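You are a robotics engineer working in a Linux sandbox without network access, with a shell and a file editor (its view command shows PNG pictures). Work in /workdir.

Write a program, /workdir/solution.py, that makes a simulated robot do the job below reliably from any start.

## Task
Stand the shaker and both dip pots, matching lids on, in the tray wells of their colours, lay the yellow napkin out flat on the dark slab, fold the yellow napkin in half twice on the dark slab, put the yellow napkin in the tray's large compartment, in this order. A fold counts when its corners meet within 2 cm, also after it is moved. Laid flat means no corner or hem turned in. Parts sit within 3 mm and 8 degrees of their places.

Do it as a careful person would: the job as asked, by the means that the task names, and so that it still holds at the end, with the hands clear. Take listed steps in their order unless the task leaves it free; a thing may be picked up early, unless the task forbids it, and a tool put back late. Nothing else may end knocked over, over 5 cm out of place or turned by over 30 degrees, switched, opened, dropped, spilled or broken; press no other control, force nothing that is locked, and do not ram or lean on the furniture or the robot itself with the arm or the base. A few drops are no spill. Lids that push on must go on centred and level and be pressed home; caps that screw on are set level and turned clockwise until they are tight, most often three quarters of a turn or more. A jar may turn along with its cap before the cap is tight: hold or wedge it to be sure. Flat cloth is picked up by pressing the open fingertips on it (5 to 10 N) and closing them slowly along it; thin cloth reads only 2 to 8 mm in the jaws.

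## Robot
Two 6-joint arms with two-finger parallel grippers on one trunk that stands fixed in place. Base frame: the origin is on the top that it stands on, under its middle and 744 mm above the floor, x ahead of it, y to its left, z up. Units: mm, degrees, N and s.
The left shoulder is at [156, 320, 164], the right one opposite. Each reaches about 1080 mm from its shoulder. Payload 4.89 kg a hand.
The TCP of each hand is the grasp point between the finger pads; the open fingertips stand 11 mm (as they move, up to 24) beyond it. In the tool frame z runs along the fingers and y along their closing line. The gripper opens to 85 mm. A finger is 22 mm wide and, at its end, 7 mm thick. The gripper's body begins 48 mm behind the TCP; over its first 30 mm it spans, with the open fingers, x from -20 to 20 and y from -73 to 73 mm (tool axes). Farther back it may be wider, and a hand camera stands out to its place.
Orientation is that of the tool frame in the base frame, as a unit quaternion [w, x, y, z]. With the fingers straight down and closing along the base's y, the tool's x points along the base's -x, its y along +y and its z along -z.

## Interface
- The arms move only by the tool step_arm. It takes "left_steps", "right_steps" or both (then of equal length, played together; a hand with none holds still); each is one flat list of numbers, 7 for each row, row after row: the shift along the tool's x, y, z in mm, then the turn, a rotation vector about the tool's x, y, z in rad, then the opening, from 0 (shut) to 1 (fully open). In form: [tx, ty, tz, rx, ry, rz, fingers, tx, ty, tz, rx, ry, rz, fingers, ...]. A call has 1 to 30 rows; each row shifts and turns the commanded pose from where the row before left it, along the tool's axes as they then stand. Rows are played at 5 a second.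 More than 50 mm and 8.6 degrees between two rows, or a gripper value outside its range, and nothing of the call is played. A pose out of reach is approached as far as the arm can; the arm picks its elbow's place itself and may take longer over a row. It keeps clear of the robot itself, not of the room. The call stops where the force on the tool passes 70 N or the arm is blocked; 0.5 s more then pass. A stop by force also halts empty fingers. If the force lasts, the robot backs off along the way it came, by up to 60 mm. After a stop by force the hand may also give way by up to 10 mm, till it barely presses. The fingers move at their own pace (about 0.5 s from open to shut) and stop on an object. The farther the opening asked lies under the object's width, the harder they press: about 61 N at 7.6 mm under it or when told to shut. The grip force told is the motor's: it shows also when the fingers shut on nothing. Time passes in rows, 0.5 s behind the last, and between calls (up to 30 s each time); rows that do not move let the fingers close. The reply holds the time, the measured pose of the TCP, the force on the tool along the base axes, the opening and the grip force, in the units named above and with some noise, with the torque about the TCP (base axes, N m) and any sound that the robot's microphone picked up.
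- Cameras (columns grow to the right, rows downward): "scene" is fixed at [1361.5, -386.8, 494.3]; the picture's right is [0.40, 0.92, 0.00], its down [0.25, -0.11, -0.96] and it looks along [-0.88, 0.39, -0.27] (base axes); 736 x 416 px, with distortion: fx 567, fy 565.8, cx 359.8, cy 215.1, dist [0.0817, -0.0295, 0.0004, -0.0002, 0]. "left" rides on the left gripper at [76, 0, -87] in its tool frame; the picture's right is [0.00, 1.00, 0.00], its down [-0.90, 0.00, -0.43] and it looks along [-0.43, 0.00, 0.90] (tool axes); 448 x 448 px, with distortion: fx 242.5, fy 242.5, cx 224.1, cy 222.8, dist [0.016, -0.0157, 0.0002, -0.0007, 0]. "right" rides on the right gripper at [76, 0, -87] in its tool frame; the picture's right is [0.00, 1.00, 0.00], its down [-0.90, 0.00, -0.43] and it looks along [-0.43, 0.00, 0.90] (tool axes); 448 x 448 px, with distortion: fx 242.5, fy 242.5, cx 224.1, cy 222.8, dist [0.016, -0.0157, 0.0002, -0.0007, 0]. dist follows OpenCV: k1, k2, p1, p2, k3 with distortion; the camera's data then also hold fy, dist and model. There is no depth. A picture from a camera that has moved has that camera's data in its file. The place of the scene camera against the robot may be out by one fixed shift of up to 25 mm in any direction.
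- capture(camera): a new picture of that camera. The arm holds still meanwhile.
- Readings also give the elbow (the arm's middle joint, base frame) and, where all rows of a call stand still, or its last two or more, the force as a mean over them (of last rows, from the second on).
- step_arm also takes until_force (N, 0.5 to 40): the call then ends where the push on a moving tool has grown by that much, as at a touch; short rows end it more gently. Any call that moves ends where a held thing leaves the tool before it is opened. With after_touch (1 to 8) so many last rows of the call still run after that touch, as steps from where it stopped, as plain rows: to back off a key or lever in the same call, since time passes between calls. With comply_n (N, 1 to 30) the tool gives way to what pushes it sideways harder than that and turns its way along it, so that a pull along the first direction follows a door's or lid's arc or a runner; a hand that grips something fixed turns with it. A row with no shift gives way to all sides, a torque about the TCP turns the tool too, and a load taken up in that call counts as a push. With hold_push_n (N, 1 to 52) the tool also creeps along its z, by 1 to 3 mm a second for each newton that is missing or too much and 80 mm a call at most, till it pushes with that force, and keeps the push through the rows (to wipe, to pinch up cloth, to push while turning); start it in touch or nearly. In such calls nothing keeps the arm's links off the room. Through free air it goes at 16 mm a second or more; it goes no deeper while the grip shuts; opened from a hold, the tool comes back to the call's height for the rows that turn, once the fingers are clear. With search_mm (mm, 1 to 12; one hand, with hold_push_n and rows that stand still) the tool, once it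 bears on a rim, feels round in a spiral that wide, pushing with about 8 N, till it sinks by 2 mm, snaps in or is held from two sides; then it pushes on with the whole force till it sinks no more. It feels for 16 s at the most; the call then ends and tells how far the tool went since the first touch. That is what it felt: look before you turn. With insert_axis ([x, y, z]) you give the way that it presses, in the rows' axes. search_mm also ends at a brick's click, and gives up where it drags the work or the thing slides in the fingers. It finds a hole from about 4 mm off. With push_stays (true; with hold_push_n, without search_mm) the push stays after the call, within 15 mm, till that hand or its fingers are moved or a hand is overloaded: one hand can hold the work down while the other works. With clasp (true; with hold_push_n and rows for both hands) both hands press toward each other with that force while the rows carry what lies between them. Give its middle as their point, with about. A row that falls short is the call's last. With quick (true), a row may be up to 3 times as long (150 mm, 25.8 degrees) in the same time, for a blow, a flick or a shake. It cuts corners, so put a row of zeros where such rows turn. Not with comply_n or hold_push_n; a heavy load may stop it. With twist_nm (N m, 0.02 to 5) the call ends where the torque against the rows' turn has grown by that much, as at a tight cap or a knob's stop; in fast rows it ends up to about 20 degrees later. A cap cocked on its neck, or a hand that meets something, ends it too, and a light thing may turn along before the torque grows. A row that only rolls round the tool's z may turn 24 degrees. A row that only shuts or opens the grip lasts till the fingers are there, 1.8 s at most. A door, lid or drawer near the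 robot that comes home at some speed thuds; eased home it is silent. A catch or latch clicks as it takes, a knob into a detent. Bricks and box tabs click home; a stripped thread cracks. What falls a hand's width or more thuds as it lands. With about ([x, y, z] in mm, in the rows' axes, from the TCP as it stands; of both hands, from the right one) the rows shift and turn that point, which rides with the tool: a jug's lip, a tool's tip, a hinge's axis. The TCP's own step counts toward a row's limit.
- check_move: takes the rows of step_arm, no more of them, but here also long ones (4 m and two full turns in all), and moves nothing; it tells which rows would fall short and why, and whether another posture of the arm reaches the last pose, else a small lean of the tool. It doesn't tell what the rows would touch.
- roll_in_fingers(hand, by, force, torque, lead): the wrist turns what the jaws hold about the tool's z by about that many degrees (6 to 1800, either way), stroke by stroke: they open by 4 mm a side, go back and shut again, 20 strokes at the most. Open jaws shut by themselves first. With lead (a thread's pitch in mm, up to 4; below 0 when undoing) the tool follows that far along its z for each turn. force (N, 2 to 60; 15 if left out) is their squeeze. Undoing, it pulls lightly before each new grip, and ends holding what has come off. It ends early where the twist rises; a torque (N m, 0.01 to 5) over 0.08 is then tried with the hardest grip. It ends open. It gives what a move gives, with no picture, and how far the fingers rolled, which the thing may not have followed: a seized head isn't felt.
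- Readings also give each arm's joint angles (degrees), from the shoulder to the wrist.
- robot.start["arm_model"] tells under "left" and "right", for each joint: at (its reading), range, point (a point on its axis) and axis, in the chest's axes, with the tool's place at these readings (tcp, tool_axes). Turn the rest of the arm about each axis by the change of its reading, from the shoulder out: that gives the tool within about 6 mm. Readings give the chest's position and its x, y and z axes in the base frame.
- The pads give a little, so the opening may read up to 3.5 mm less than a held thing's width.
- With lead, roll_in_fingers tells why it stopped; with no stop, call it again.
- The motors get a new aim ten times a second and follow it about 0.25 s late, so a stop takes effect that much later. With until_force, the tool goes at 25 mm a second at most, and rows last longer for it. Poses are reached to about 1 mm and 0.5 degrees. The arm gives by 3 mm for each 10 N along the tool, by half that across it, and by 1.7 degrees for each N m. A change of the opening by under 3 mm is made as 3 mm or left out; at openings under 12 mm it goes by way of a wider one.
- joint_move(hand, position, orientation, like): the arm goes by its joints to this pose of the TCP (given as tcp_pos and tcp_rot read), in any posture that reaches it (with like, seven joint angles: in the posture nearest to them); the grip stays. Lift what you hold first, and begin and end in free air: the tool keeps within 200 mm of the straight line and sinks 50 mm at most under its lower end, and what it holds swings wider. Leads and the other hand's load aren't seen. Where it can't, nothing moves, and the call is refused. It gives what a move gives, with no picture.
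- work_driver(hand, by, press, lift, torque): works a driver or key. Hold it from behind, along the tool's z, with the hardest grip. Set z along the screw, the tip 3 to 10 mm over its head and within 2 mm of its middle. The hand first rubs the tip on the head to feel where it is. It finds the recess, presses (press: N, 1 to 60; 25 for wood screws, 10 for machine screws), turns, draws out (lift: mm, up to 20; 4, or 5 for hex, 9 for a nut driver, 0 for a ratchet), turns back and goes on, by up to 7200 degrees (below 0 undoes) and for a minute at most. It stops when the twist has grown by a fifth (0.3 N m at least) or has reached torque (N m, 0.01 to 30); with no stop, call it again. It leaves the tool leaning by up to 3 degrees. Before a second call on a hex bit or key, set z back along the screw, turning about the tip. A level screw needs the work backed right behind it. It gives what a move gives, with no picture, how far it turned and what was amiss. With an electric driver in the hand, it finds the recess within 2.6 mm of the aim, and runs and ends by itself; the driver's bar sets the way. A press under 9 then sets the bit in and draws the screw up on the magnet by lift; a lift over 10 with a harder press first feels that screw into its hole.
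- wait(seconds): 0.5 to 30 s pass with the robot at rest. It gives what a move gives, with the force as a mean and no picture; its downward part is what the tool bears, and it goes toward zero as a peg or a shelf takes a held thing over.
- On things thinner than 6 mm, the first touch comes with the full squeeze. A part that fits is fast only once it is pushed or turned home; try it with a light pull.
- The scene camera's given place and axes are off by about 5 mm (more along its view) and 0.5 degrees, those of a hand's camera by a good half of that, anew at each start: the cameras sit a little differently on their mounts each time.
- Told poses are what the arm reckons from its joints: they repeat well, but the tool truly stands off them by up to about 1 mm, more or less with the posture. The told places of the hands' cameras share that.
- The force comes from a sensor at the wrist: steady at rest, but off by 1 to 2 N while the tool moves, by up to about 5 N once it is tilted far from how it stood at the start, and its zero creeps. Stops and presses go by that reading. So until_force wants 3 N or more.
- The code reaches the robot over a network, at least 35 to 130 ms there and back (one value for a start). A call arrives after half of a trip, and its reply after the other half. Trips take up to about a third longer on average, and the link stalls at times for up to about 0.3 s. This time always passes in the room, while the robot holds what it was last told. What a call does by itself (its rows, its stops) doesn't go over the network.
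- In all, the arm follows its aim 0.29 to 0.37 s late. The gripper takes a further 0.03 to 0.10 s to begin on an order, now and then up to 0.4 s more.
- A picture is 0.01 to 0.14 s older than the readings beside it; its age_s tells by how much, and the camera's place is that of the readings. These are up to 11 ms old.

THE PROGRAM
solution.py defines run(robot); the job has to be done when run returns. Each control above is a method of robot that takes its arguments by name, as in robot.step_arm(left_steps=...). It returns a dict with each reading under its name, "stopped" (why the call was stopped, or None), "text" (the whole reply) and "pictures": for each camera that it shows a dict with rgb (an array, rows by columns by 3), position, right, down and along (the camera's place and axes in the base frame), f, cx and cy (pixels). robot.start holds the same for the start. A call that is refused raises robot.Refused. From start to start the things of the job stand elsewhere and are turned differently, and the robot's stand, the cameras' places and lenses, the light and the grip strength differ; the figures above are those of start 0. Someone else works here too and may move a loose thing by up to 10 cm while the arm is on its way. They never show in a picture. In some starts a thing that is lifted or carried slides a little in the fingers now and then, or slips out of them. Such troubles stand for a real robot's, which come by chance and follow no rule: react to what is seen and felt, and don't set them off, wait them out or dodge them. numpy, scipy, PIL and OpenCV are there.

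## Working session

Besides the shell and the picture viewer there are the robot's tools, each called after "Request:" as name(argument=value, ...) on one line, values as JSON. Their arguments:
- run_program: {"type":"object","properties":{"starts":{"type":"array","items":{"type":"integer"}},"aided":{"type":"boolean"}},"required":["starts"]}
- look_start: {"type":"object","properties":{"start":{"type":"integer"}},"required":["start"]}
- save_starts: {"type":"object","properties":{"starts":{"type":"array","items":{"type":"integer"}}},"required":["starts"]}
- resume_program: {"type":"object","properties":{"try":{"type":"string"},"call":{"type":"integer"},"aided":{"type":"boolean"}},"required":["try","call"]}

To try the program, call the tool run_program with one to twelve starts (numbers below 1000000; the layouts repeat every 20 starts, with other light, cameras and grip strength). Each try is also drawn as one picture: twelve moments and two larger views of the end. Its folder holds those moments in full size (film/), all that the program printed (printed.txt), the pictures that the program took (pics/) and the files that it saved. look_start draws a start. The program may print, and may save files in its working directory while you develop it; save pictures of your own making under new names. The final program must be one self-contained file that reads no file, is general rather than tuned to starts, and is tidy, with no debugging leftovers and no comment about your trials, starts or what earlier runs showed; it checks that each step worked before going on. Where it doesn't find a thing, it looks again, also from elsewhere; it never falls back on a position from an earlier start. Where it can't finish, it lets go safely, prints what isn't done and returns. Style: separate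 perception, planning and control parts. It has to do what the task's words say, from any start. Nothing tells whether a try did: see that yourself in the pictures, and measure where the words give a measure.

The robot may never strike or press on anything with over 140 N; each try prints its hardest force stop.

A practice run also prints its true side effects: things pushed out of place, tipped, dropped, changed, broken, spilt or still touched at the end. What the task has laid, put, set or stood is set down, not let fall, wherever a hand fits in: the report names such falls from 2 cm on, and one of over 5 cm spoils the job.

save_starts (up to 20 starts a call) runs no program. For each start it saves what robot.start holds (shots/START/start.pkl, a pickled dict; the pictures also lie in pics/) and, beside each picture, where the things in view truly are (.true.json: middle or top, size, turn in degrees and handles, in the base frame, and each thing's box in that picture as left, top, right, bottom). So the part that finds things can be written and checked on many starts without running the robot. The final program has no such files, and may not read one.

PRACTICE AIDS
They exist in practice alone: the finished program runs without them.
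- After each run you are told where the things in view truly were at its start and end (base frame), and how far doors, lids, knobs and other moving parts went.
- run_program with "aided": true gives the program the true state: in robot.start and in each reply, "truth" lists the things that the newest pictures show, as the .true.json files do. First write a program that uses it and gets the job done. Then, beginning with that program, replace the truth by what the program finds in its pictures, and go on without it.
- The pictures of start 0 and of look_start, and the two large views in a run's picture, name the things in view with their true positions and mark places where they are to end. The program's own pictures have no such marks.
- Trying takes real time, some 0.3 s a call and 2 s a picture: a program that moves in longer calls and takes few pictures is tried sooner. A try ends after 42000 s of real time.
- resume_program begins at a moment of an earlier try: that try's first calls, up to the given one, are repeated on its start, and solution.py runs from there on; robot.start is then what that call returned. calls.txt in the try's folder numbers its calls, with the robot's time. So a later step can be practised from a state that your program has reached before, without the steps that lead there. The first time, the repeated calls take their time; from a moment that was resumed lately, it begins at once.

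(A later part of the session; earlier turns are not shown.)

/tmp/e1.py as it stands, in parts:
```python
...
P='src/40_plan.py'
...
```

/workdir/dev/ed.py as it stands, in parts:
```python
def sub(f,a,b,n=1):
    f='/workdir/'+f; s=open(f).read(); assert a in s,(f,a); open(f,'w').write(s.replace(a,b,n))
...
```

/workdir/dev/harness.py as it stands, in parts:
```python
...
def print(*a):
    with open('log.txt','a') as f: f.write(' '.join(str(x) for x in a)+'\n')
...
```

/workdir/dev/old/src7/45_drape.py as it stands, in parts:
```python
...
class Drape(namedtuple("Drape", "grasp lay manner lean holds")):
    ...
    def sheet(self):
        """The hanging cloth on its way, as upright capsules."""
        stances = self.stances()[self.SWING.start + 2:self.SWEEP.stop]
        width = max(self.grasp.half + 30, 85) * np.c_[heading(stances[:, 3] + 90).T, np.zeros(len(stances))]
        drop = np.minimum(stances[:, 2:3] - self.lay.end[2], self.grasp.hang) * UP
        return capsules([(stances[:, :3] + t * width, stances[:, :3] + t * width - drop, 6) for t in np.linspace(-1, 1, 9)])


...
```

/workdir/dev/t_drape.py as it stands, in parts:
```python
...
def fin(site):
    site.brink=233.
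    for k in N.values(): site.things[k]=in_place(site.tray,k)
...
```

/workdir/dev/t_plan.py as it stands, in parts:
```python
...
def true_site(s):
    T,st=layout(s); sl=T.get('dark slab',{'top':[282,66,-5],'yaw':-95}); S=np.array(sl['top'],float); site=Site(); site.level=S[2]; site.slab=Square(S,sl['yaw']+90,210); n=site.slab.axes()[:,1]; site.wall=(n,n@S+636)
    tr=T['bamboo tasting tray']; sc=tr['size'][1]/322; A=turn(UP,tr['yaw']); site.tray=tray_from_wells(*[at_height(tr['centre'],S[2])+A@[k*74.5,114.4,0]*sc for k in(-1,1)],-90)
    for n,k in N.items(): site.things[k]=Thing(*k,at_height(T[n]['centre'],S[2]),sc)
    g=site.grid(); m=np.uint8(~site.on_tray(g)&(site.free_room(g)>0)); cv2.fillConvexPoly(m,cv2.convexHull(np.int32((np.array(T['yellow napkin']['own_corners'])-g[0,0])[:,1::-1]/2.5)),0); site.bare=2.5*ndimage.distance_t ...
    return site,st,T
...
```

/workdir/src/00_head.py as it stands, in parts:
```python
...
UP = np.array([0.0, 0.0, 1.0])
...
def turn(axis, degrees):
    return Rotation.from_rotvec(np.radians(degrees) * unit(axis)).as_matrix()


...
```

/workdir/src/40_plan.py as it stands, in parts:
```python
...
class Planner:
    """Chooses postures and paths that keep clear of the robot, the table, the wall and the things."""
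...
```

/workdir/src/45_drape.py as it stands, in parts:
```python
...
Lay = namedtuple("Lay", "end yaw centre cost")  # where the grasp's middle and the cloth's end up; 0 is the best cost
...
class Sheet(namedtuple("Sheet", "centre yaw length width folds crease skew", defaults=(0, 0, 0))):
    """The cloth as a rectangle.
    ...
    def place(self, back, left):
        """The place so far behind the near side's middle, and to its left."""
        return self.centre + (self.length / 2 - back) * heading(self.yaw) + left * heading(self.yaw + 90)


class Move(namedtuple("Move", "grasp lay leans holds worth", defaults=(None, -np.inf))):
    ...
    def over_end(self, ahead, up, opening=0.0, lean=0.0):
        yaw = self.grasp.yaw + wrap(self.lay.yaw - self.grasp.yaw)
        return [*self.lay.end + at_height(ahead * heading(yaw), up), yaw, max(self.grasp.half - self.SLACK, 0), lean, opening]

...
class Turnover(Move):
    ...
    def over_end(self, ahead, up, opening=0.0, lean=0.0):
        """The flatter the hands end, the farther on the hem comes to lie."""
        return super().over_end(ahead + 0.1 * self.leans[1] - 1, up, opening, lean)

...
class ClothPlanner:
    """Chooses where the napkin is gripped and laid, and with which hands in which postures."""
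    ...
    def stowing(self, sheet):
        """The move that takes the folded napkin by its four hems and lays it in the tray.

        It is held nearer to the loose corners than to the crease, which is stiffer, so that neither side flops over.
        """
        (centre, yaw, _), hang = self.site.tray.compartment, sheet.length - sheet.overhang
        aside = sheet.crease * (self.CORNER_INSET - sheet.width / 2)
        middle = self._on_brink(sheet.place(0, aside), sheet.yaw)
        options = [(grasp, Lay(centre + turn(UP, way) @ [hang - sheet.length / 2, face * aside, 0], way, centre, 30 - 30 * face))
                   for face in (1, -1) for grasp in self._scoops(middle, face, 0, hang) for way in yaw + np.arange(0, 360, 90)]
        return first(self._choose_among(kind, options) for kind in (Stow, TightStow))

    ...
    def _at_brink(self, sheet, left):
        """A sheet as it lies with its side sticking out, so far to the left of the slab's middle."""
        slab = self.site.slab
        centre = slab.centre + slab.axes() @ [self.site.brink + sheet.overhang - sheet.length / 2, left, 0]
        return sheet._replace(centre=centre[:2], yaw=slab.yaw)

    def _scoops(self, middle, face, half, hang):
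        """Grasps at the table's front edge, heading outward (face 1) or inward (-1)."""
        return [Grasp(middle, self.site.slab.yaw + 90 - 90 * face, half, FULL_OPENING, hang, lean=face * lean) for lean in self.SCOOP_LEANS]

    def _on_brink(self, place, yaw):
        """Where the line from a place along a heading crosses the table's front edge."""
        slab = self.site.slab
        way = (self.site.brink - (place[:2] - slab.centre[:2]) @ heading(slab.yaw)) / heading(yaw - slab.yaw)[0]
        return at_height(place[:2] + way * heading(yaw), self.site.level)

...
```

```bash
cd /workdir; cat dev/td.sh; cat dev/t_drape.py 2>/dev/null | head -60; cat dev/an28.py; python3 dev/an28.py 043; python3 dev/an23.py 043
```

```text
cd /workdir/dev; (python3 t_drape.py 'range(10)' > /tmp/a 2>&1 & python3 t_drape.py 'range(10,20)' > /tmp/b 2>&1; wait); cat /tmp/a /tmp/b | sed 's/@0//g; s/Tu180/Tu/'
from t_plan import *
def fin(site):
    site.brink=233.
    for k in N.values(): site.things[k]=in_place(site.tray,k)
def f(d,site):
    if not d: return '-'
    return '%d%s%s'%(round(wrap(d.lay.yaw-site.slab.yaw)),{30:'~~',40:'~'}.get(abs(d.grasp.lean),''),''.join('' if not h.tilt and len(d.holds)>1 else k[0]+str(abs(h.tilt)//15) for k,h in d.holds.items()))+('' if d.leans==d.LEANS[0] else '^%d'%d.LEANS.index(d.leans))
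H=lambda y:at_height(heading(y),0)
def rect(c,yaw,d,w):
    C=[c[:2]+turn(UP,yaw)[:2,:2]@[a*d/2,b*w/2] for a,b in((1,-1),(1,1),(-1,1),(-1,-1),(1,-1))]
    return Napkin(np.vstack([np.linspace(p,q,int(span(p,q)),endpoint=False) for p,q in zip(C,C[1:])]))
class E: pass
def kite(T):
    import json
    r=json.loads(open('/workdir/runs/033_start1200/rec.jsonl').readline()); O=np.array(r['outline']); O=np.stack([O,(O+np.roll(O,-1,0))/2],1).reshape(-1,2); A=np.array(r['C1'])[:,:2]; B=np.array(T['yellow napkin']['own_corners'])[:,:2]
    return Napkin((O-A[1])@turn(UP,bearing(B[3]-B[1])-bearing(A[3]-A[1]))[:2,:2].T+B[1])
if __name__=='__main__':
  for s in eval(sys.argv[1]):
    site,st,T=true_site(s); fin(site); e=E(); e.arms=None; e.site=site; e.planner=Planner(site); F=Folding(e); sl=site.slab; t0=time.time(); o=[]
    nap=kite(T)
    for i in range(11):
        t1=time.time(); m=first(F.moves(nap)); o+=[type(m).__name__[:2]+(f(m,site).replace('-180','180') if not isinstance(m,Slide) else '')+('' if not m or isinstance(m,(Stow,Turnover)) else '@%d'%round((m.lay.centre-sl.centre)@sl.axes()[:,1]))+('(%ds)'%(time.time()-t1) if time.time()-t1>8 else '')]
        if not m or isinstance(m,Stow): break
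        F.note(m); F.stage+=type(m) not in(Slide,Spread)
        if isinstance(m,Slide) and not F.stage and not m.grasp.half: nap=Napkin(nap.outline+m.lay.centre[:2]-nap.centre); continue
        nap=rect(m.lay.centre,sl.yaw+90*(F.stage==2 and isinstance(m,Turnover)),(320,320,320,165)[F.stage],(320,320,165,165)[F.stage])
    print(s,*o,'%.0fs'%(time.time()-t0),flush=True)
"""fold residuals by lean and tilt"""
src=open('/workdir/dev/an25.py').read().split('for t,L in D.items()')[0].replace("name=d[-4:]","name=d[-4:],tilt=(lambda h:h[0]*h[2]*np.sign(h[1]))(list(r['holds'].values())[abs(Pd[:,1]-far[k,1]).argmin()]),py=out*(Cd[m,1].mean()-P[1]),ry=out*(C1-Cd)[m,1].mean(),rb=(Cd-C1)[b,0].mean(),rby=out*(C1-Cd)[b,1].mean(),fl=np.hypot(*(Cd[m]-P)[:,::2].T).mean(),z1=C1[m,2].max(),w=r['pinches'][-1][abs(Pd[:,1]-far[k,1]).argmin()][2]"); exec(src)
for t,L in D.items():
    L=[l for l in L if abs(l['err'])<28]; V={k:np.array([l[k] for l in L]) for k in L[0]}; globals().update(V); y=err+vgap-vflap-.55*(side-vlen); print(t,len(L))
    f=lambda v,m:'%5.1f±%.1f'%(v[m].mean(),v[m].std())
    for nm,g in(('lean',lean),('tilt',tilt)):
        for v in np.unique(g): m=g==v; print('  ',nm,'%3d n%3d'%(v,m.sum()),'y',f(y,m),'out-fl',f(out-fl,m),'fl-flap3',f(fl-flap3,m),'shift',f(shift,m),'rb',f(rb,m),'ey',f(ey-vdy,m),'ry',f(ry-rby,m),'py',f(py,m),'z',f(z1,m))
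f1 24
   lean -10 n  4 y   8.2±6.7 out-fl   9.5±5.5 fl-flap3  -1.8±2.1 shift   2.2±3.3 rb  -0.2±0.4 ey  -1.2±2.6 ry   3.7±5.0 py  14.5±10.2 z   7.4±4.9
   lean  10 n  4 y   8.1±4.5 out-fl   8.4±2.6 fl-flap3  -1.4±4.2 shift   1.4±1.5 rb  -0.3±0.4 ey  -0.7±3.7 ry   4.4±1.6 py  11.4±3.7 z   4.9±3.0
   lean  25 n  8 y   0.8±2.5 out-fl   1.5±2.8 fl-flap3  -2.5±3.2 shift   1.2±1.2 rb  -0.1±0.3 ey  -0.3±3.6 ry   5.5±1.2 py   9.3±7.6 z   5.5±2.7
   lean  40 n  8 y  -4.1±4.2 out-fl   0.2±3.2 fl-flap3  -2.7±2.3 shift   2.6±4.2 rb   1.1±3.0 ey  -1.6±3.0 ry   6.5±5.9 py   9.4±9.9 z   4.6±2.9
   tilt -30 n  5 y  -0.3±4.5 out-fl   5.9±3.8 fl-flap3  -3.8±1.5 shift   3.7±4.6 rb   1.6±3.7 ey  -0.5±2.5 ry   6.4±6.2 py   4.4±7.8 z   3.5±2.1
   tilt -15 n  7 y   4.1±7.0 out-fl   2.4±5.7 fl-flap3  -0.6±3.5 shift   1.6±1.8 rb  -0.1±0.3 ey  -1.9±3.6 ry   7.8±2.3 py   2.8±4.5 z   4.7±2.7
   tilt   0 n 10 y   0.6±7.4 out-fl   2.9±5.3 fl-flap3  -2.8±3.0 shift   1.0±1.6 rb   0.1±0.3 ey  -0.5±3.4 ry   3.2±2.4 py  17.1±2.7 z   6.5±2.6
   tilt  15 n  2 y   3.0±0.0 out-fl   5.0±4.0 fl-flap3  -1.7±0.6 shift   2.8±3.8 rb  -1.0±0.1 ey  -0.9±3.1 ry   5.0±4.3 py  20.2±5.4 z   7.7±6.9
f2 11
   lean -10 n  3 y   7.1±3.6 out-fl  18.0±3.2 fl-flap3  -7.4±4.1 shift   2.4±3.6 rb   0.8±0.9 ey  -1.2±3.1 ry  -0.8±0.6 py  20.1±4.2 z   6.0±3.5
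   lean   0 n  3 y   8.8±1.8 out-fl  18.1±6.5 fl-flap3  -4.5±2.0 shift   6.6±5.8 rb   3.2±4.5 ey   1.2±2.9 ry  -0.3±1.1 py  22.1±1.0 z   6.1±1.9
   lean  10 n  5 y   2.5±6.7 out-fl  11.5±4.2 fl-flap3  -7.3±2.2 shift   2.2±2.9 rb  -0.2±0.2 ey  -0.1±2.2 ry   0.2±1.7 py  20.1±1.6 z   6.3±4.3
   tilt  15 n  7 y   4.0±6.7 out-fl  13.7±5.2 fl-flap3  -6.8±3.1 shift   2.3±3.3 rb   0.2±0.8 ey  -0.4±2.6 ry  -0.2±1.6 py  20.3±2.8 z   7.4±3.8
   tilt  30 n  4 y   8.0±1.2 out-fl  17.4±5.9 fl-flap3  -6.1±3.0 shift   5.5±5.4 rb   2.4±4.2 ey   0.7±3.0 ry  -0.2±1.0 py  21.2±2.3 z   3.9±1.5
043 3120 1 -55 [0, 10]   0  pre  -4  14   0  -2 | base   0   1 |  -4, 13, 0    5, 10, 3    0,  8,11  max 14 b16 in16
043 3142 2 -55 [-20, -10] 11 pre   0   7   3  -8 | base   3   0 |   0,  7, 0    3,  5, 1    0, -3, 8  max 12 b15 in14
043 3165 2 -55 [0, 10]   12 pre  -1   2   0  -4 | base   3   0 |   0,  2, 1    5,  1, 1    2,  0, 2  max  6 b11 in9
043 3187 2 -55 [0, 10]   11 pre   0  -8  -6  -3 | base   3   0 |  -1, -8, 3   -5,  0, 7  -11,  0, 9  max 15 b19 in14
043 3214 2 -55 [-10, 0]  12 pre   0   8   4   1 | base   2   0 |   1,  8, 1    7,  9, 1    4, 12, 3  max 13 b14 in9
043 3235 2 -55 [0, 10]   20 pre  -1  -1   4  -3 | base   0  -1 |  -2, -1, 1   17, -2, 1    5,  0, 3  max 20 b12 in13
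043 3256 2 -55 [-20, -10] 11 pre  -4   1  -4  -6 | base  -3   2 |  -2,  0, 1   15, -3, 0   13, -7, 1  max 17 b16 in17
043 3279 2 -55 [-10, 0]  11 pre  -8   3   3  -1 | base   0   0 |  -7,  2, 1    5,  1, 0    3,  2, 9  max 13 b13 in13
043 3284 2 -55 [0, 10]   11 pre  -3   6   1   4 | base  -1   2 |  -4,  6, 0    7, -5, 3    1, -1,12  max 17 b16 in16
043 3308 2 -55 [0, 10]   11 pre  -2   3   0   1 | base   5  -1 |  -2,  4, 1    0,  2, 2    1,  4, 3  max  5 b6 in5
043 3338 2 -55 [-10, 0]  21 pre  -3  -4  -3   0 | base  13  -3 |   0, -4, 2    9, -1, 2    0,  0, 6  max 10 b15 in15
043 3341 2 -55 [-20, -10] 21 pre   0   5   2   1 | base   4   0 |   2,  3, 1    4,  3, 2    2,  6, 5  max  8 b9 in8
1 1 [ 1.  -4.7 13.4  5.4 10.8  0.8  8.9 14.2] [0. 0. 0. 0. 0. 0. 0. 0.]
2 11 [ 2.  -1.6  1.9  6.5  1.   2.1  1.3 12.9] [0.  2.5 5.  6.1 4.1 5.7 5.1 4.5]
```

```bash
cd /workdir; cat dev/an25.py; grep -n -A22 "^class Turnover" dev/old/45_drape_calibrated8.py; python3 dev/an28.py 041 042 | grep -v tilt | cut -c1-90; cat dev/an23.py
```

```text
"""error budget of both folds"""
import sys,glob,json
exec(''.join(open(f).read() for f in sorted(glob.glob('/workdir/src/*.py'))))
def reg(name,y,**X):
    A=np.c_[np.ones(len(y)),*X.values()] if X else np.ones((len(y),1)); w=np.linalg.lstsq(A,y,rcond=None)[0]; e=y-A@w
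    print('  %-14s sd %.1f -> %.1f max %.1f '%(name,np.std(y),np.sqrt((e**2).sum()/(len(y)-len(w))),abs(e).max()),'c %.1f'%w[0],*['%s %.2f'%(k,v) for k,v in zip(X,w[1:])])
D={'f1':[],'f2':[]}
for run in sys.argv[1:]:
  for d in sorted(glob.glob('/workdir/runs/%s_*'%run)):
    try: R=[json.loads(l) for l in open(d+'/rec.jsonl')]
    except: continue
    for i,r in enumerate(R):
        if r['tag'] not in D or not r.get('held') or len(r['holds'])<2 or r['grasp']['lean']==-30 or 'Pd' not in r: continue
        C0,C1=np.array(r['C0']),np.array(r['C1']); mv=np.linalg.norm(C1-C0,axis=1)>150
        if mv.sum()!=2: continue
        O=np.array(R[i-1]['outline']); yaw,(far,near)=Napkin(O).ends(r['slab'][1]); F=turn(UP,yaw); z=r['slab'][0][2]*UP
        C0,C1,Cd,Pd,g,e=((np.array(v)-z)@F for v in(C0,C1,r['Cd'],r['Pd'],r['grasp']['middle'],r['lay']['end']))
        for k in(0,1):
            on=abs(C0[:,1]-far[k,1])<60
            if not on.any(): continue
            b,m=on&~mv,on&mv; P=Pd[abs(Pd[:,1]-far[k,1]).argmin()]; out=2*k-1
            D[r['tag']].append(dict(err=C1[b,0].mean()-C1[m,0].mean(),ey=out*(C1[m,1].mean()-C1[b,1].mean()),far=far[k,0]-C0[b,0].mean(),farz=C0[b,2].max(),near=near[k,0]-C0[m,0].mean(),nearz=C0[m,2].mean(),nearzz=C0[m,2].max(),
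              flap=C0[m,0].mean()-g[0],flap3=np.hypot(C0[m,0]-g[0],C0[m,2]-2).mean(),vflap=near[k,0]-g[0],gap=P[0]-C0[b,0].mean(),vgap=P[0]-far[k,0],lean=r['leans'][1],side=r['side']-320,vlen=near[k,0]-far[k,0]-320,out=P[0]-C1[m,0].mean(),shift=(C0-C1)[b,0].mean(),dsp=np.ptp(C0[b,0]),
              dy=out*(C0[m,1].mean()-C0[b,1].mean()+e[1]-g[1]),vdy=out*(near[k,1]-far[k,1]+e[1]-g[1]),dn=near[k,0]-near[:,0].mean(),df=far[k,0]-far[:,0].mean(),name=d[-4:]))
for t,L in D.items():
    L=[l for l in L if abs(l['err'])<28]; V={k:np.array([l[k] for l in L]) for k in L[0]}; globals().update(V); print(t,len(L))
    reg('far',far,z=farz,dsp=dsp); reg('near',near,z=nearz,zz=nearzz); reg('out',out,flap=flap3,lean=lean); reg('shift',shift,flap=flap3,gap=gap)
    reg('err true',err,flap=flap3,gap=gap,lean=lean); reg('err true2d',err,flap=flap,gap=gap,lean=lean); reg('err true2d+s',err,flap=flap,gap=gap,lean=lean,side=side); reg('err seen',err,flap=vflap,gap=vgap,lean=lean,side=side); reg('err seen+z',err,flap=vflap,gap=vgap,lean=lean,side=side,fz=farz,nz=nearzz)
    reg('ey true',ey,dy=dy); reg('ey seen',ey,dy=vdy)
    y=err+vgap-vflap; print('   side',side.mean().round(1),side.std().round(1),'vlen',vlen.mean().round(1),vlen.std().round(1),'err',err.mean().round(1))
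    reg('y',y,lean=lean); reg('y',y,lean=lean,short=side-vlen); reg('y',y,lean=lean,short=side-vlen,dl=dn-df); reg('y',y,lean=lean,side=side,vlen=vlen); reg('y',y,lean=lean,side=side,vlen=vlen,vflap=vflap,dn=dn,df=df); reg('err',err,dn=dn,df=df)
181:class Turnover(Move):
182-    """One end of the cloth is turned over onto the other, like a page."""
183-
184-    LEANS, AWAY, SLACK = ((0, 40), (0, 25), (0, 10), (-10, 0), (-20, -10), (-30, -25)), (36, 8), 0
185-    RISE, ROUNDNESS = 0.82, 1.45  # the arc's height, as a share of the page's length; 1 is a triangle and 2 an ellipse
186-
187-    def over_end(self, ahead, up, opening=0.0, lean=0.0):
188-        """The flatter the hands end, the farther on the hem comes to lie."""
189-        return super().over_end(ahead + 0.17 * self.leans[1], up, opening, lean)
190-
191-    def carrying(self):
192-        angles = np.linspace(0, 180, 13)[1:-1]
193-        back, up = heading(angles) / np.linalg.norm(heading(angles), self.ROUNDNESS, axis=0)
194-        start, end = np.array([self.over_grasp(0, 8), self.over_end(0, 8)])
195-        arc = (start + end + back[:, None] * (start - end)) / 2
196-        arc[:, 2] += self.RISE * self.grasp.hang * up
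197-        arc[:, 5] = np.interp(angles, (0, 60, 120, 180), (self.grasp.lean, self.leans[0], *self.leans))
198-        return arc
199-
200-    def laying(self):
201-        return [self.over_end(0, 8, lean=self.leans[1])]
202-
203-    def patting(self):
f1 42
   lean   0 n  4 y   2.9±3.0 out-fl   5.8±2.2 fl-flap3  -1.6±1.5 shift   3.5±2.8 rb  -0.4±
   lean  25 n 24 y  -2.1±3.6 out-fl   2.6±3.0 fl-flap3  -2.9±2.7 shift   2.7±2.8 rb  -0.0±
   lean  40 n 14 y  -3.8±2.9 out-fl   0.7±2.1 fl-flap3  -1.6±2.4 shift   3.0±2.3 rb   1.4±
f2 21
   lean   0 n  5 y   5.9±4.9 out-fl  15.9±4.3 fl-flap3  -5.0±2.1 shift   3.6±1.6 rb   2.8±
   lean  10 n  3 y   3.7±4.3 out-fl  10.2±0.3 fl-flap3  -7.5±2.2 shift   1.0±3.3 rb  -0.7±
   lean  25 n  6 y   1.9±3.7 out-fl   7.2±1.1 fl-flap3  -5.6±1.5 shift   0.9±2.1 rb  -0.6±
   lean  40 n  7 y  -6.4±2.5 out-fl   5.9±0.9 fl-flap3  -6.1±1.3 shift   4.0±2.0 rb   1.9±
"""corner offsets through fold 1, fold 2 and stow, in the frame of fold 2 (x: fold direction, y: toward loose side)"""
import sys,glob,json,numpy as np
def hd(a): return np.array([np.cos(np.radians(a)),np.sin(np.radians(a))])
mx=lambda C:max(np.linalg.norm(a-b) for a in C for b in C)
rows=[]
for run in sys.argv[1:]:
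  for d in sorted(glob.glob('/workdir/runs/%s_*'%run)):
    try: R=[json.loads(l) for l in open(d+'/rec.jsonl')]
    except: continue
    for i,r in enumerate(R):
        if r['tag']!='f2' or not r.get('held'): continue
        f1=[x for x in R[:i] if x['tag']=='f1' and x.get('held')]
        if not f1: continue
        f1=f1[-1]; A0,A1=np.array(f1['C0']),np.array(f1['C1']); m1=np.linalg.norm(A1-A0,axis=1)>150
        C0,C1=np.array(r['C0']),np.array(r['C1']); m2=np.linalg.norm(C1-C0,axis=1)>150
        try: order=[int(np.flatnonzero((m1==a)&(m2==b))[0]) for a,b in((0,0),(1,0),(1,1),(0,1))]
        except: continue
        x=-hd(r['slab'][1]); y=np.array([-x[1],x[0]]); y*=np.sign(y@(C1[:,:2].mean(0)-np.mean(r['outline'],0))); F=np.c_[x,y]
        P=(C1[order,:2]-C1[order[0],:2])@F; P0=C0[order,:2]@F
        nx=[(q['tag'],round(mx(np.array(q['C1'])))) for q in R[i+1:i+3] if q['tag'] in('b','in')]
        print(d[14:17],d.split('start')[1].rjust(4),len(r['holds']),'%3d %-9s'%(r['grasp']['lean'],r['leans']),''.join(str(abs(h[2])//15) for h in r['holds'].values()).ljust(2),'pre',*['%3d'%v for v in(*(P0[1]-P0[0]),*(P0[3]-P0[2]))],'| base',*['%3d'%v for v in (C1-C0)[order[0],:2]@F],'|',*['%3d,%3d,%2d '%(*p,z) for p,z in zip(P[1:],C1[order[1:],2]-C1[order[0],2])],'max %2d'%mx(C1),*['%s%d'%q for q in nx])
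        rows.append([len(r['holds']),*P[1:].ravel(),mx(C1)])
A=np.array(rows)
for k in(1,2):
    B=A[(A[:,0]==k)&(A[:,-1]<40)]
    if len(B): print(k,len(B),B.mean(0).round(1),B.std(0).round(1))
```

```bash
cd /workdir; mkdir -p dev/old/src18; cp src/*.py dev/old/src18/; cat > /tmp/e.py <<'EOF'
import sys; sys.path.insert(0,'/workdir/dev')
from ed import *
f='/workdir/src/45_drape.py'
sub(f,'''"""The flatter the hands end, the farther on the hem comes to lie."""
        return super().over_end(ahead + 0.1 * self.leans[1] - 1, up, opening, lean)''','''"""The steeper the fingers end, the farther on the hem falls from them."""
        return super().over_end(ahead + 0.25 * self.leans[1] - 6, up, opening, lean)''')
sub(f,'''        aside = sheet.crease * (self.CORNER_INSET - sheet.width / 2)
        middle = self._on_brink(sheet.place(0, aside), sheet.yaw)
        options = [(grasp, Lay(centre + turn(UP, way) @ [hang - sheet.length / 2, face * aside, 0], way, centre, 30 - 30 * face))
                   for face in (1, -1) for grasp in self._scoops(middle, face, 0, hang) for way in yaw + np.arange(0, 360, 90)]
''','''        both, lone = (sheet.width / 2 - self.FOLD_INSETS[1], 0, 0), (0, sheet.crease * (self.CORNER_INSET - sheet.width / 2), 100)
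        options = [(grasp, Lay(centre + turn(UP, way) @ [hang - sheet.length / 2, face * aside, 0], way, centre, cost + 30 - 30 * face))
                   for half, aside, cost in (both, lone) for face in (1, -1) for way in yaw + np.arange(0, 360, 90)
                   for grasp in self._scoops(self._on_brink(sheet.place(0, aside), sheet.yaw), face, half, hang)]
''')
EOF
cat dev/ed.py; python3 /tmp/e.py; time bash dev/td.sh
```

```text
def sub(f,a,b,n=1):
    f='/workdir/'+f; s=open(f).read(); assert a in s,(f,a); open(f,'w').write(s.replace(a,b,n))
def cut(f,a,b,new):
    f='/workdir/'+f; s=open(f).read(); i=s.index(a); j=s.index(b,i) if b else len(s); open(f,'w').write(s[:i]+new+s[j:])
0 Sp90r2 Sl(30s) Fl90l2^1@40 Sl@40 Tur2l1^4 Sl@-52(10s) Tu180r0 Sl@-66 St-27l0 53s
1 Sp-80l1r2@-28 Sl@-28 Fl5l2 Sl Tul2^1 Sl@-91(8s) Tu180r1l1 Sl@-106 St-78l0^1 22s
2 Sp90r2 Sl Fl85l2r1@-28 Sl@-28 Tul2^1 Sl@-94(9s) Tu180r1l1^1 Sl@-109 St-79l1^1 26s
3 Sp90r1l1 Sl(8s) Fl0l2@-28 Sl@-28 Tul1 Sl@-120 Tu180l2 Sl@-109 St83l0 23s
4 Sp90r1l1 Sl Fl85l2r1@-28 Sl@-28 Tul1^1 Sl@-119(8s) Tu180l2 Sl@-109 St-22l0 22s
5 Sp110r1l1 Sl(9s) Fl-85^2@28 Sl@3 Tul1^3 Sl@-88 Tu180l2^1 Sl@-78 St175l1^2 28s
6 Sp90r1l2 Sl Fl-85^1 Sl Tul1^2 Sl@-92(9s) Tu180r1l1^1 Sl@-106 St-84l1 20s
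7 Sp90l2r1 Sl Fl90^1 Sl Tur2 Sl@92(8s) Tu180r1l1^2 Sl@106 St-95l0^1 21s
8 Sl Sp90r1l1 Sl Fl5l2@-28 Sl@-28 Tur1l2 Sl@-119 Tu180r1l1 Sl@-109 St76l0 23s
9 Sp90r1l1 Sl Fl90l2r1 Sl Tul1^1 Sl@-91 Tu180l2 Sl@-106 St-96l1^1 21s
10 Sp90r1l1 Sl Fl85l2r1 Sl Tul1 Sl@-91(8s) Tu180l2^1 Sl@-106 St-101l1 19s
11 Sp90r2 Sl Fl0l2@-28 Sl@-28 Tul1^1 Sl@-119(8s) Tu180l2 Sl@-109 St-1l0^1 19s
12 Sp90l2 Sl Fl-85l1^1@-28 Sl@-28 Tul2^1 Sl@-119(8s) Tu180r1l1^2 Sl@-109 St34l0^1 23s
13 Sp90r2 Sl Fl0l2@-28 Sl@-28 Tur1l1 Sl@-120 Tu180r1l2 Sl@-109 St-98l1^1 20s
14 Sp90r1l1 Sl Fl-90^1@28 Sl@28 Tul1^1 Sl@-63 Tu180r1l1^1 Sl@-78 St-29l1 18s
15 Sp100l2 Sl Fl-85l1r2 Sl Tur1 Sl@92 Tu180r2 Sl@106 St-162l2^2 23s
16 Sp90r1l1^2 Sl Fl-5l1r1@-28 Sl@-3 Tur2^2 Sl@88(10s) Tu180r1l1^4 Sl@103 St94r1 27s
17 Sp90r2 Sl Fl-85 Sl@-25 Tul2 Sl@-117(8s) Tu180r1l1^1 Sl@-106 St20l0^1 21s
18 Sp90r1l1 Sl(8s) Fl85l1^1 Sl Tul1 Sl@-92 Tu180l2^1 Sl@-106 St-83l1^1 23s
19 Sp90r2 Sl Fl90l1@-28 Sl@-28 Tur1^1 Sl@64 Tu180r2^1 Sl@78 St103l0 21sTraceback (most recent call last):
  File "/tmp/e.py", line 4, in <module>
    sub(f,'''"""The flatter the hands end, the farther on the hem comes to lie."""
    ~~~^^^^^^^^^^^^^^^^^^^^^^^^^^^^^^^^^^^^^^^^^^^^^^^^^^^^^^^^^^^^^^^^^^^^^^^^^^^
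            return super().over_end(ahead + 0.1 * self.leans[1] - 1, up, opening, lean)''','''"""The steeper the fingers end, the farther on the hem falls from them."""
            ^^^^^^^^^^^^^^^^^^^^^^^^^^^^^^^^^^^^^^^^^^^^^^^^^^^^^^^^^^^^^^^^^^^^^^^^^^^^^^^^^^^^^^^^^^^^^^^^^^^^^^^^^^^^^^^^^^^^^^^^^^^^^^^^^^^^^^^^^^^^^^^^^^^^^^^^^^^^
            return super().over_end(ahead + 0.25 * self.leans[1] - 6, up, opening, lean)''')
            ^^^^^^^^^^^^^^^^^^^^^^^^^^^^^^^^^^^^^^^^^^^^^^^^^^^^^^^^^^^^^^^^^^^^^^^^^^^^^^^^
  File "/workdir/dev/ed.py", line 2, in sub
    f='/workdir/'+f; s=open(f).read(); assert a in s,(f,a); open(f,'w').write(s.replace(a,b,n))
                       ~~~~^^^
FileNotFoundError: [Errno 2] No such file or directory: '/workdir//workdir/src/45_drape.py'

real	4m19.095s
user	7m50.339s
sys	0m0.646s
```

```bash
cd /workdir; sed -i "s#f='/workdir/src/45_drape.py'#f='src/45_drape.py'#" /tmp/e.py; python3 /tmp/e.py; diff dev/old/src18/45_drape.py src/45_drape.py | wc -l
cat > dev/t_stow2.py <<'EOF'
from t_drape import *
for s in eval(sys.argv[1]):
    site,st,T=true_site(s); fin(site); P=ClothPlanner(Planner(site)); sl=site.slab; t0=time.time(); o=[]
    for left in (-105,0,105):
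        sh=P._at_brink(Sheet(sl.centre[:2],sl.yaw,162,162,2,1),left); m=P.stowing(sh)
        o.append(('%dh'%len(m.holds)+'+-'[m.grasp.lean<0]+type(m).__name__[0]+f(m,site)+' w%d'%m.worth) if m else '-')
    print(s,'tray',np.round(site.tray.compartment.centre[:2]),'slab',np.round(sl.centre[:2]),round(sl.yaw),*o,'%.0fs'%(time.time()-t0),flush=True)
EOF
cd dev; (timeout 500 python3 t_stow2.py 'range(10)' > /tmp/a 2>&1 & timeout 500 python3 t_stow2.py 'range(10,20)' > /tmp/b 2>&1; wait); cat /tmp/a /tmp/b
```

```text
16
0 tray [335. 475.] slab [222. 125.] -32 1h+S-27l1 w-4 1h+S-27l1 w-4 1h+S-27l0 w-2 3s
1 tray [304. 514.] slab [284.  98.] -2 1h+S-78l1^1 w-12 1h+S-78l1^1 w-12 1h+S-78l1^1 w-12 3s
2 tray [295. 490.] slab [269.  64.] -11 1h+S-79l1^1 w-12 1h+S-79l1^1 w-12 1h+S-79l1^1 w-12 3s
3 tray [380. 418.] slab [300.  54.] -3 1h+S83l1 w-7 1h+S83l1 w-7 1h+S83l1 w-7 3s
4 tray [401. 498.] slab [307.  65.] -6 1h+S-22l1 w-4 1h+S-22l0 w-2 1h+S-22l0 w-2 2s
5 tray [475. 466.] slab [318.   6.] -10 1h+S-5r2 w-22 1h+S-5r2 w-22 1h+S-5l0 w-1 3s
6 tray [376. 441.] slab [340.  89.] -6 1h+S-84l1 w-7 1h+S-84l0 w-4 1h+S-84l0 w-4 2s
7 tray [312. 358.] slab [324. -70.] 2 1h+S-95~~l0^1 w-53 1h+S-95~l0^1 w-38 1h+S-95l0^1 w-15 3s
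8 tray [368. 451.] slab [298. 112.] -2 1h+S76l0 w-4 1h+S76l0 w-4 1h+S76l0 w-4 3s
9 tray [278. 442.] slab [313.  25.] -6 1h+S-96l2^1 w-20 1h+S-96l2^1 w-20 1h+S-96l2^1 w-20 3s
10 tray [266. 377.] slab [268.   3.] -9 1h+S-101l2 w-14 1h+S79l1 w-8 1h+S79l1 w-6 3s
11 tray [339. 508.] slab [282.  66.] -5 1h+S-1l0^1 w-7 1h+S-1l0^1 w-7 1h+S-1l0^1 w-7 3s
12 tray [313. 583.] slab [312. 144.] -2 1h+S-56l0 w-13 1h+S-56l0 w-13 1h+S-56l0 w-13 2s
13 tray [321. 404.] slab [303.  20.] -3 1h+S-98l1 w-7 1h+S82l0 w-11 1h+S82l0 w-11 3s
14 tray [316. 428.] slab [331.  31.] -6 1h+S-29l2^1 w-18 1h+S-29l1^1 w-13 1h+S61l2 w-12 3s
15 tray [276. 454.] slab [302.  -7.] 6 1h+T-72l1^1 w-14 1h+T-72l1^1 w-14 1h+T-72l1^1 w-14 6s
16 tray [169. 192.] slab [ 261. -138.] -3 1h+S94r1 w-17 1h+S94r1 w-17 1h+S94r1 w-17 2s
17 tray [295. 568.] slab [324. 117.] -3 1h+S20l0^1 w-19 1h+S20l0^1 w-19 1h+S20l0^1 w-19 2s
18 tray [400. 394.] slab [318.  12.] -3 2h-S-173r2^2 w7 2h-S-173r2^2 w7 2h-S-173r2^2 w7 2s
19 tray [320. 343.] slab [306.  -3.] -6 1h+S103r1^2 w-19 1h+S103l0 w-6 1h+S103l0 w-6 3s
```

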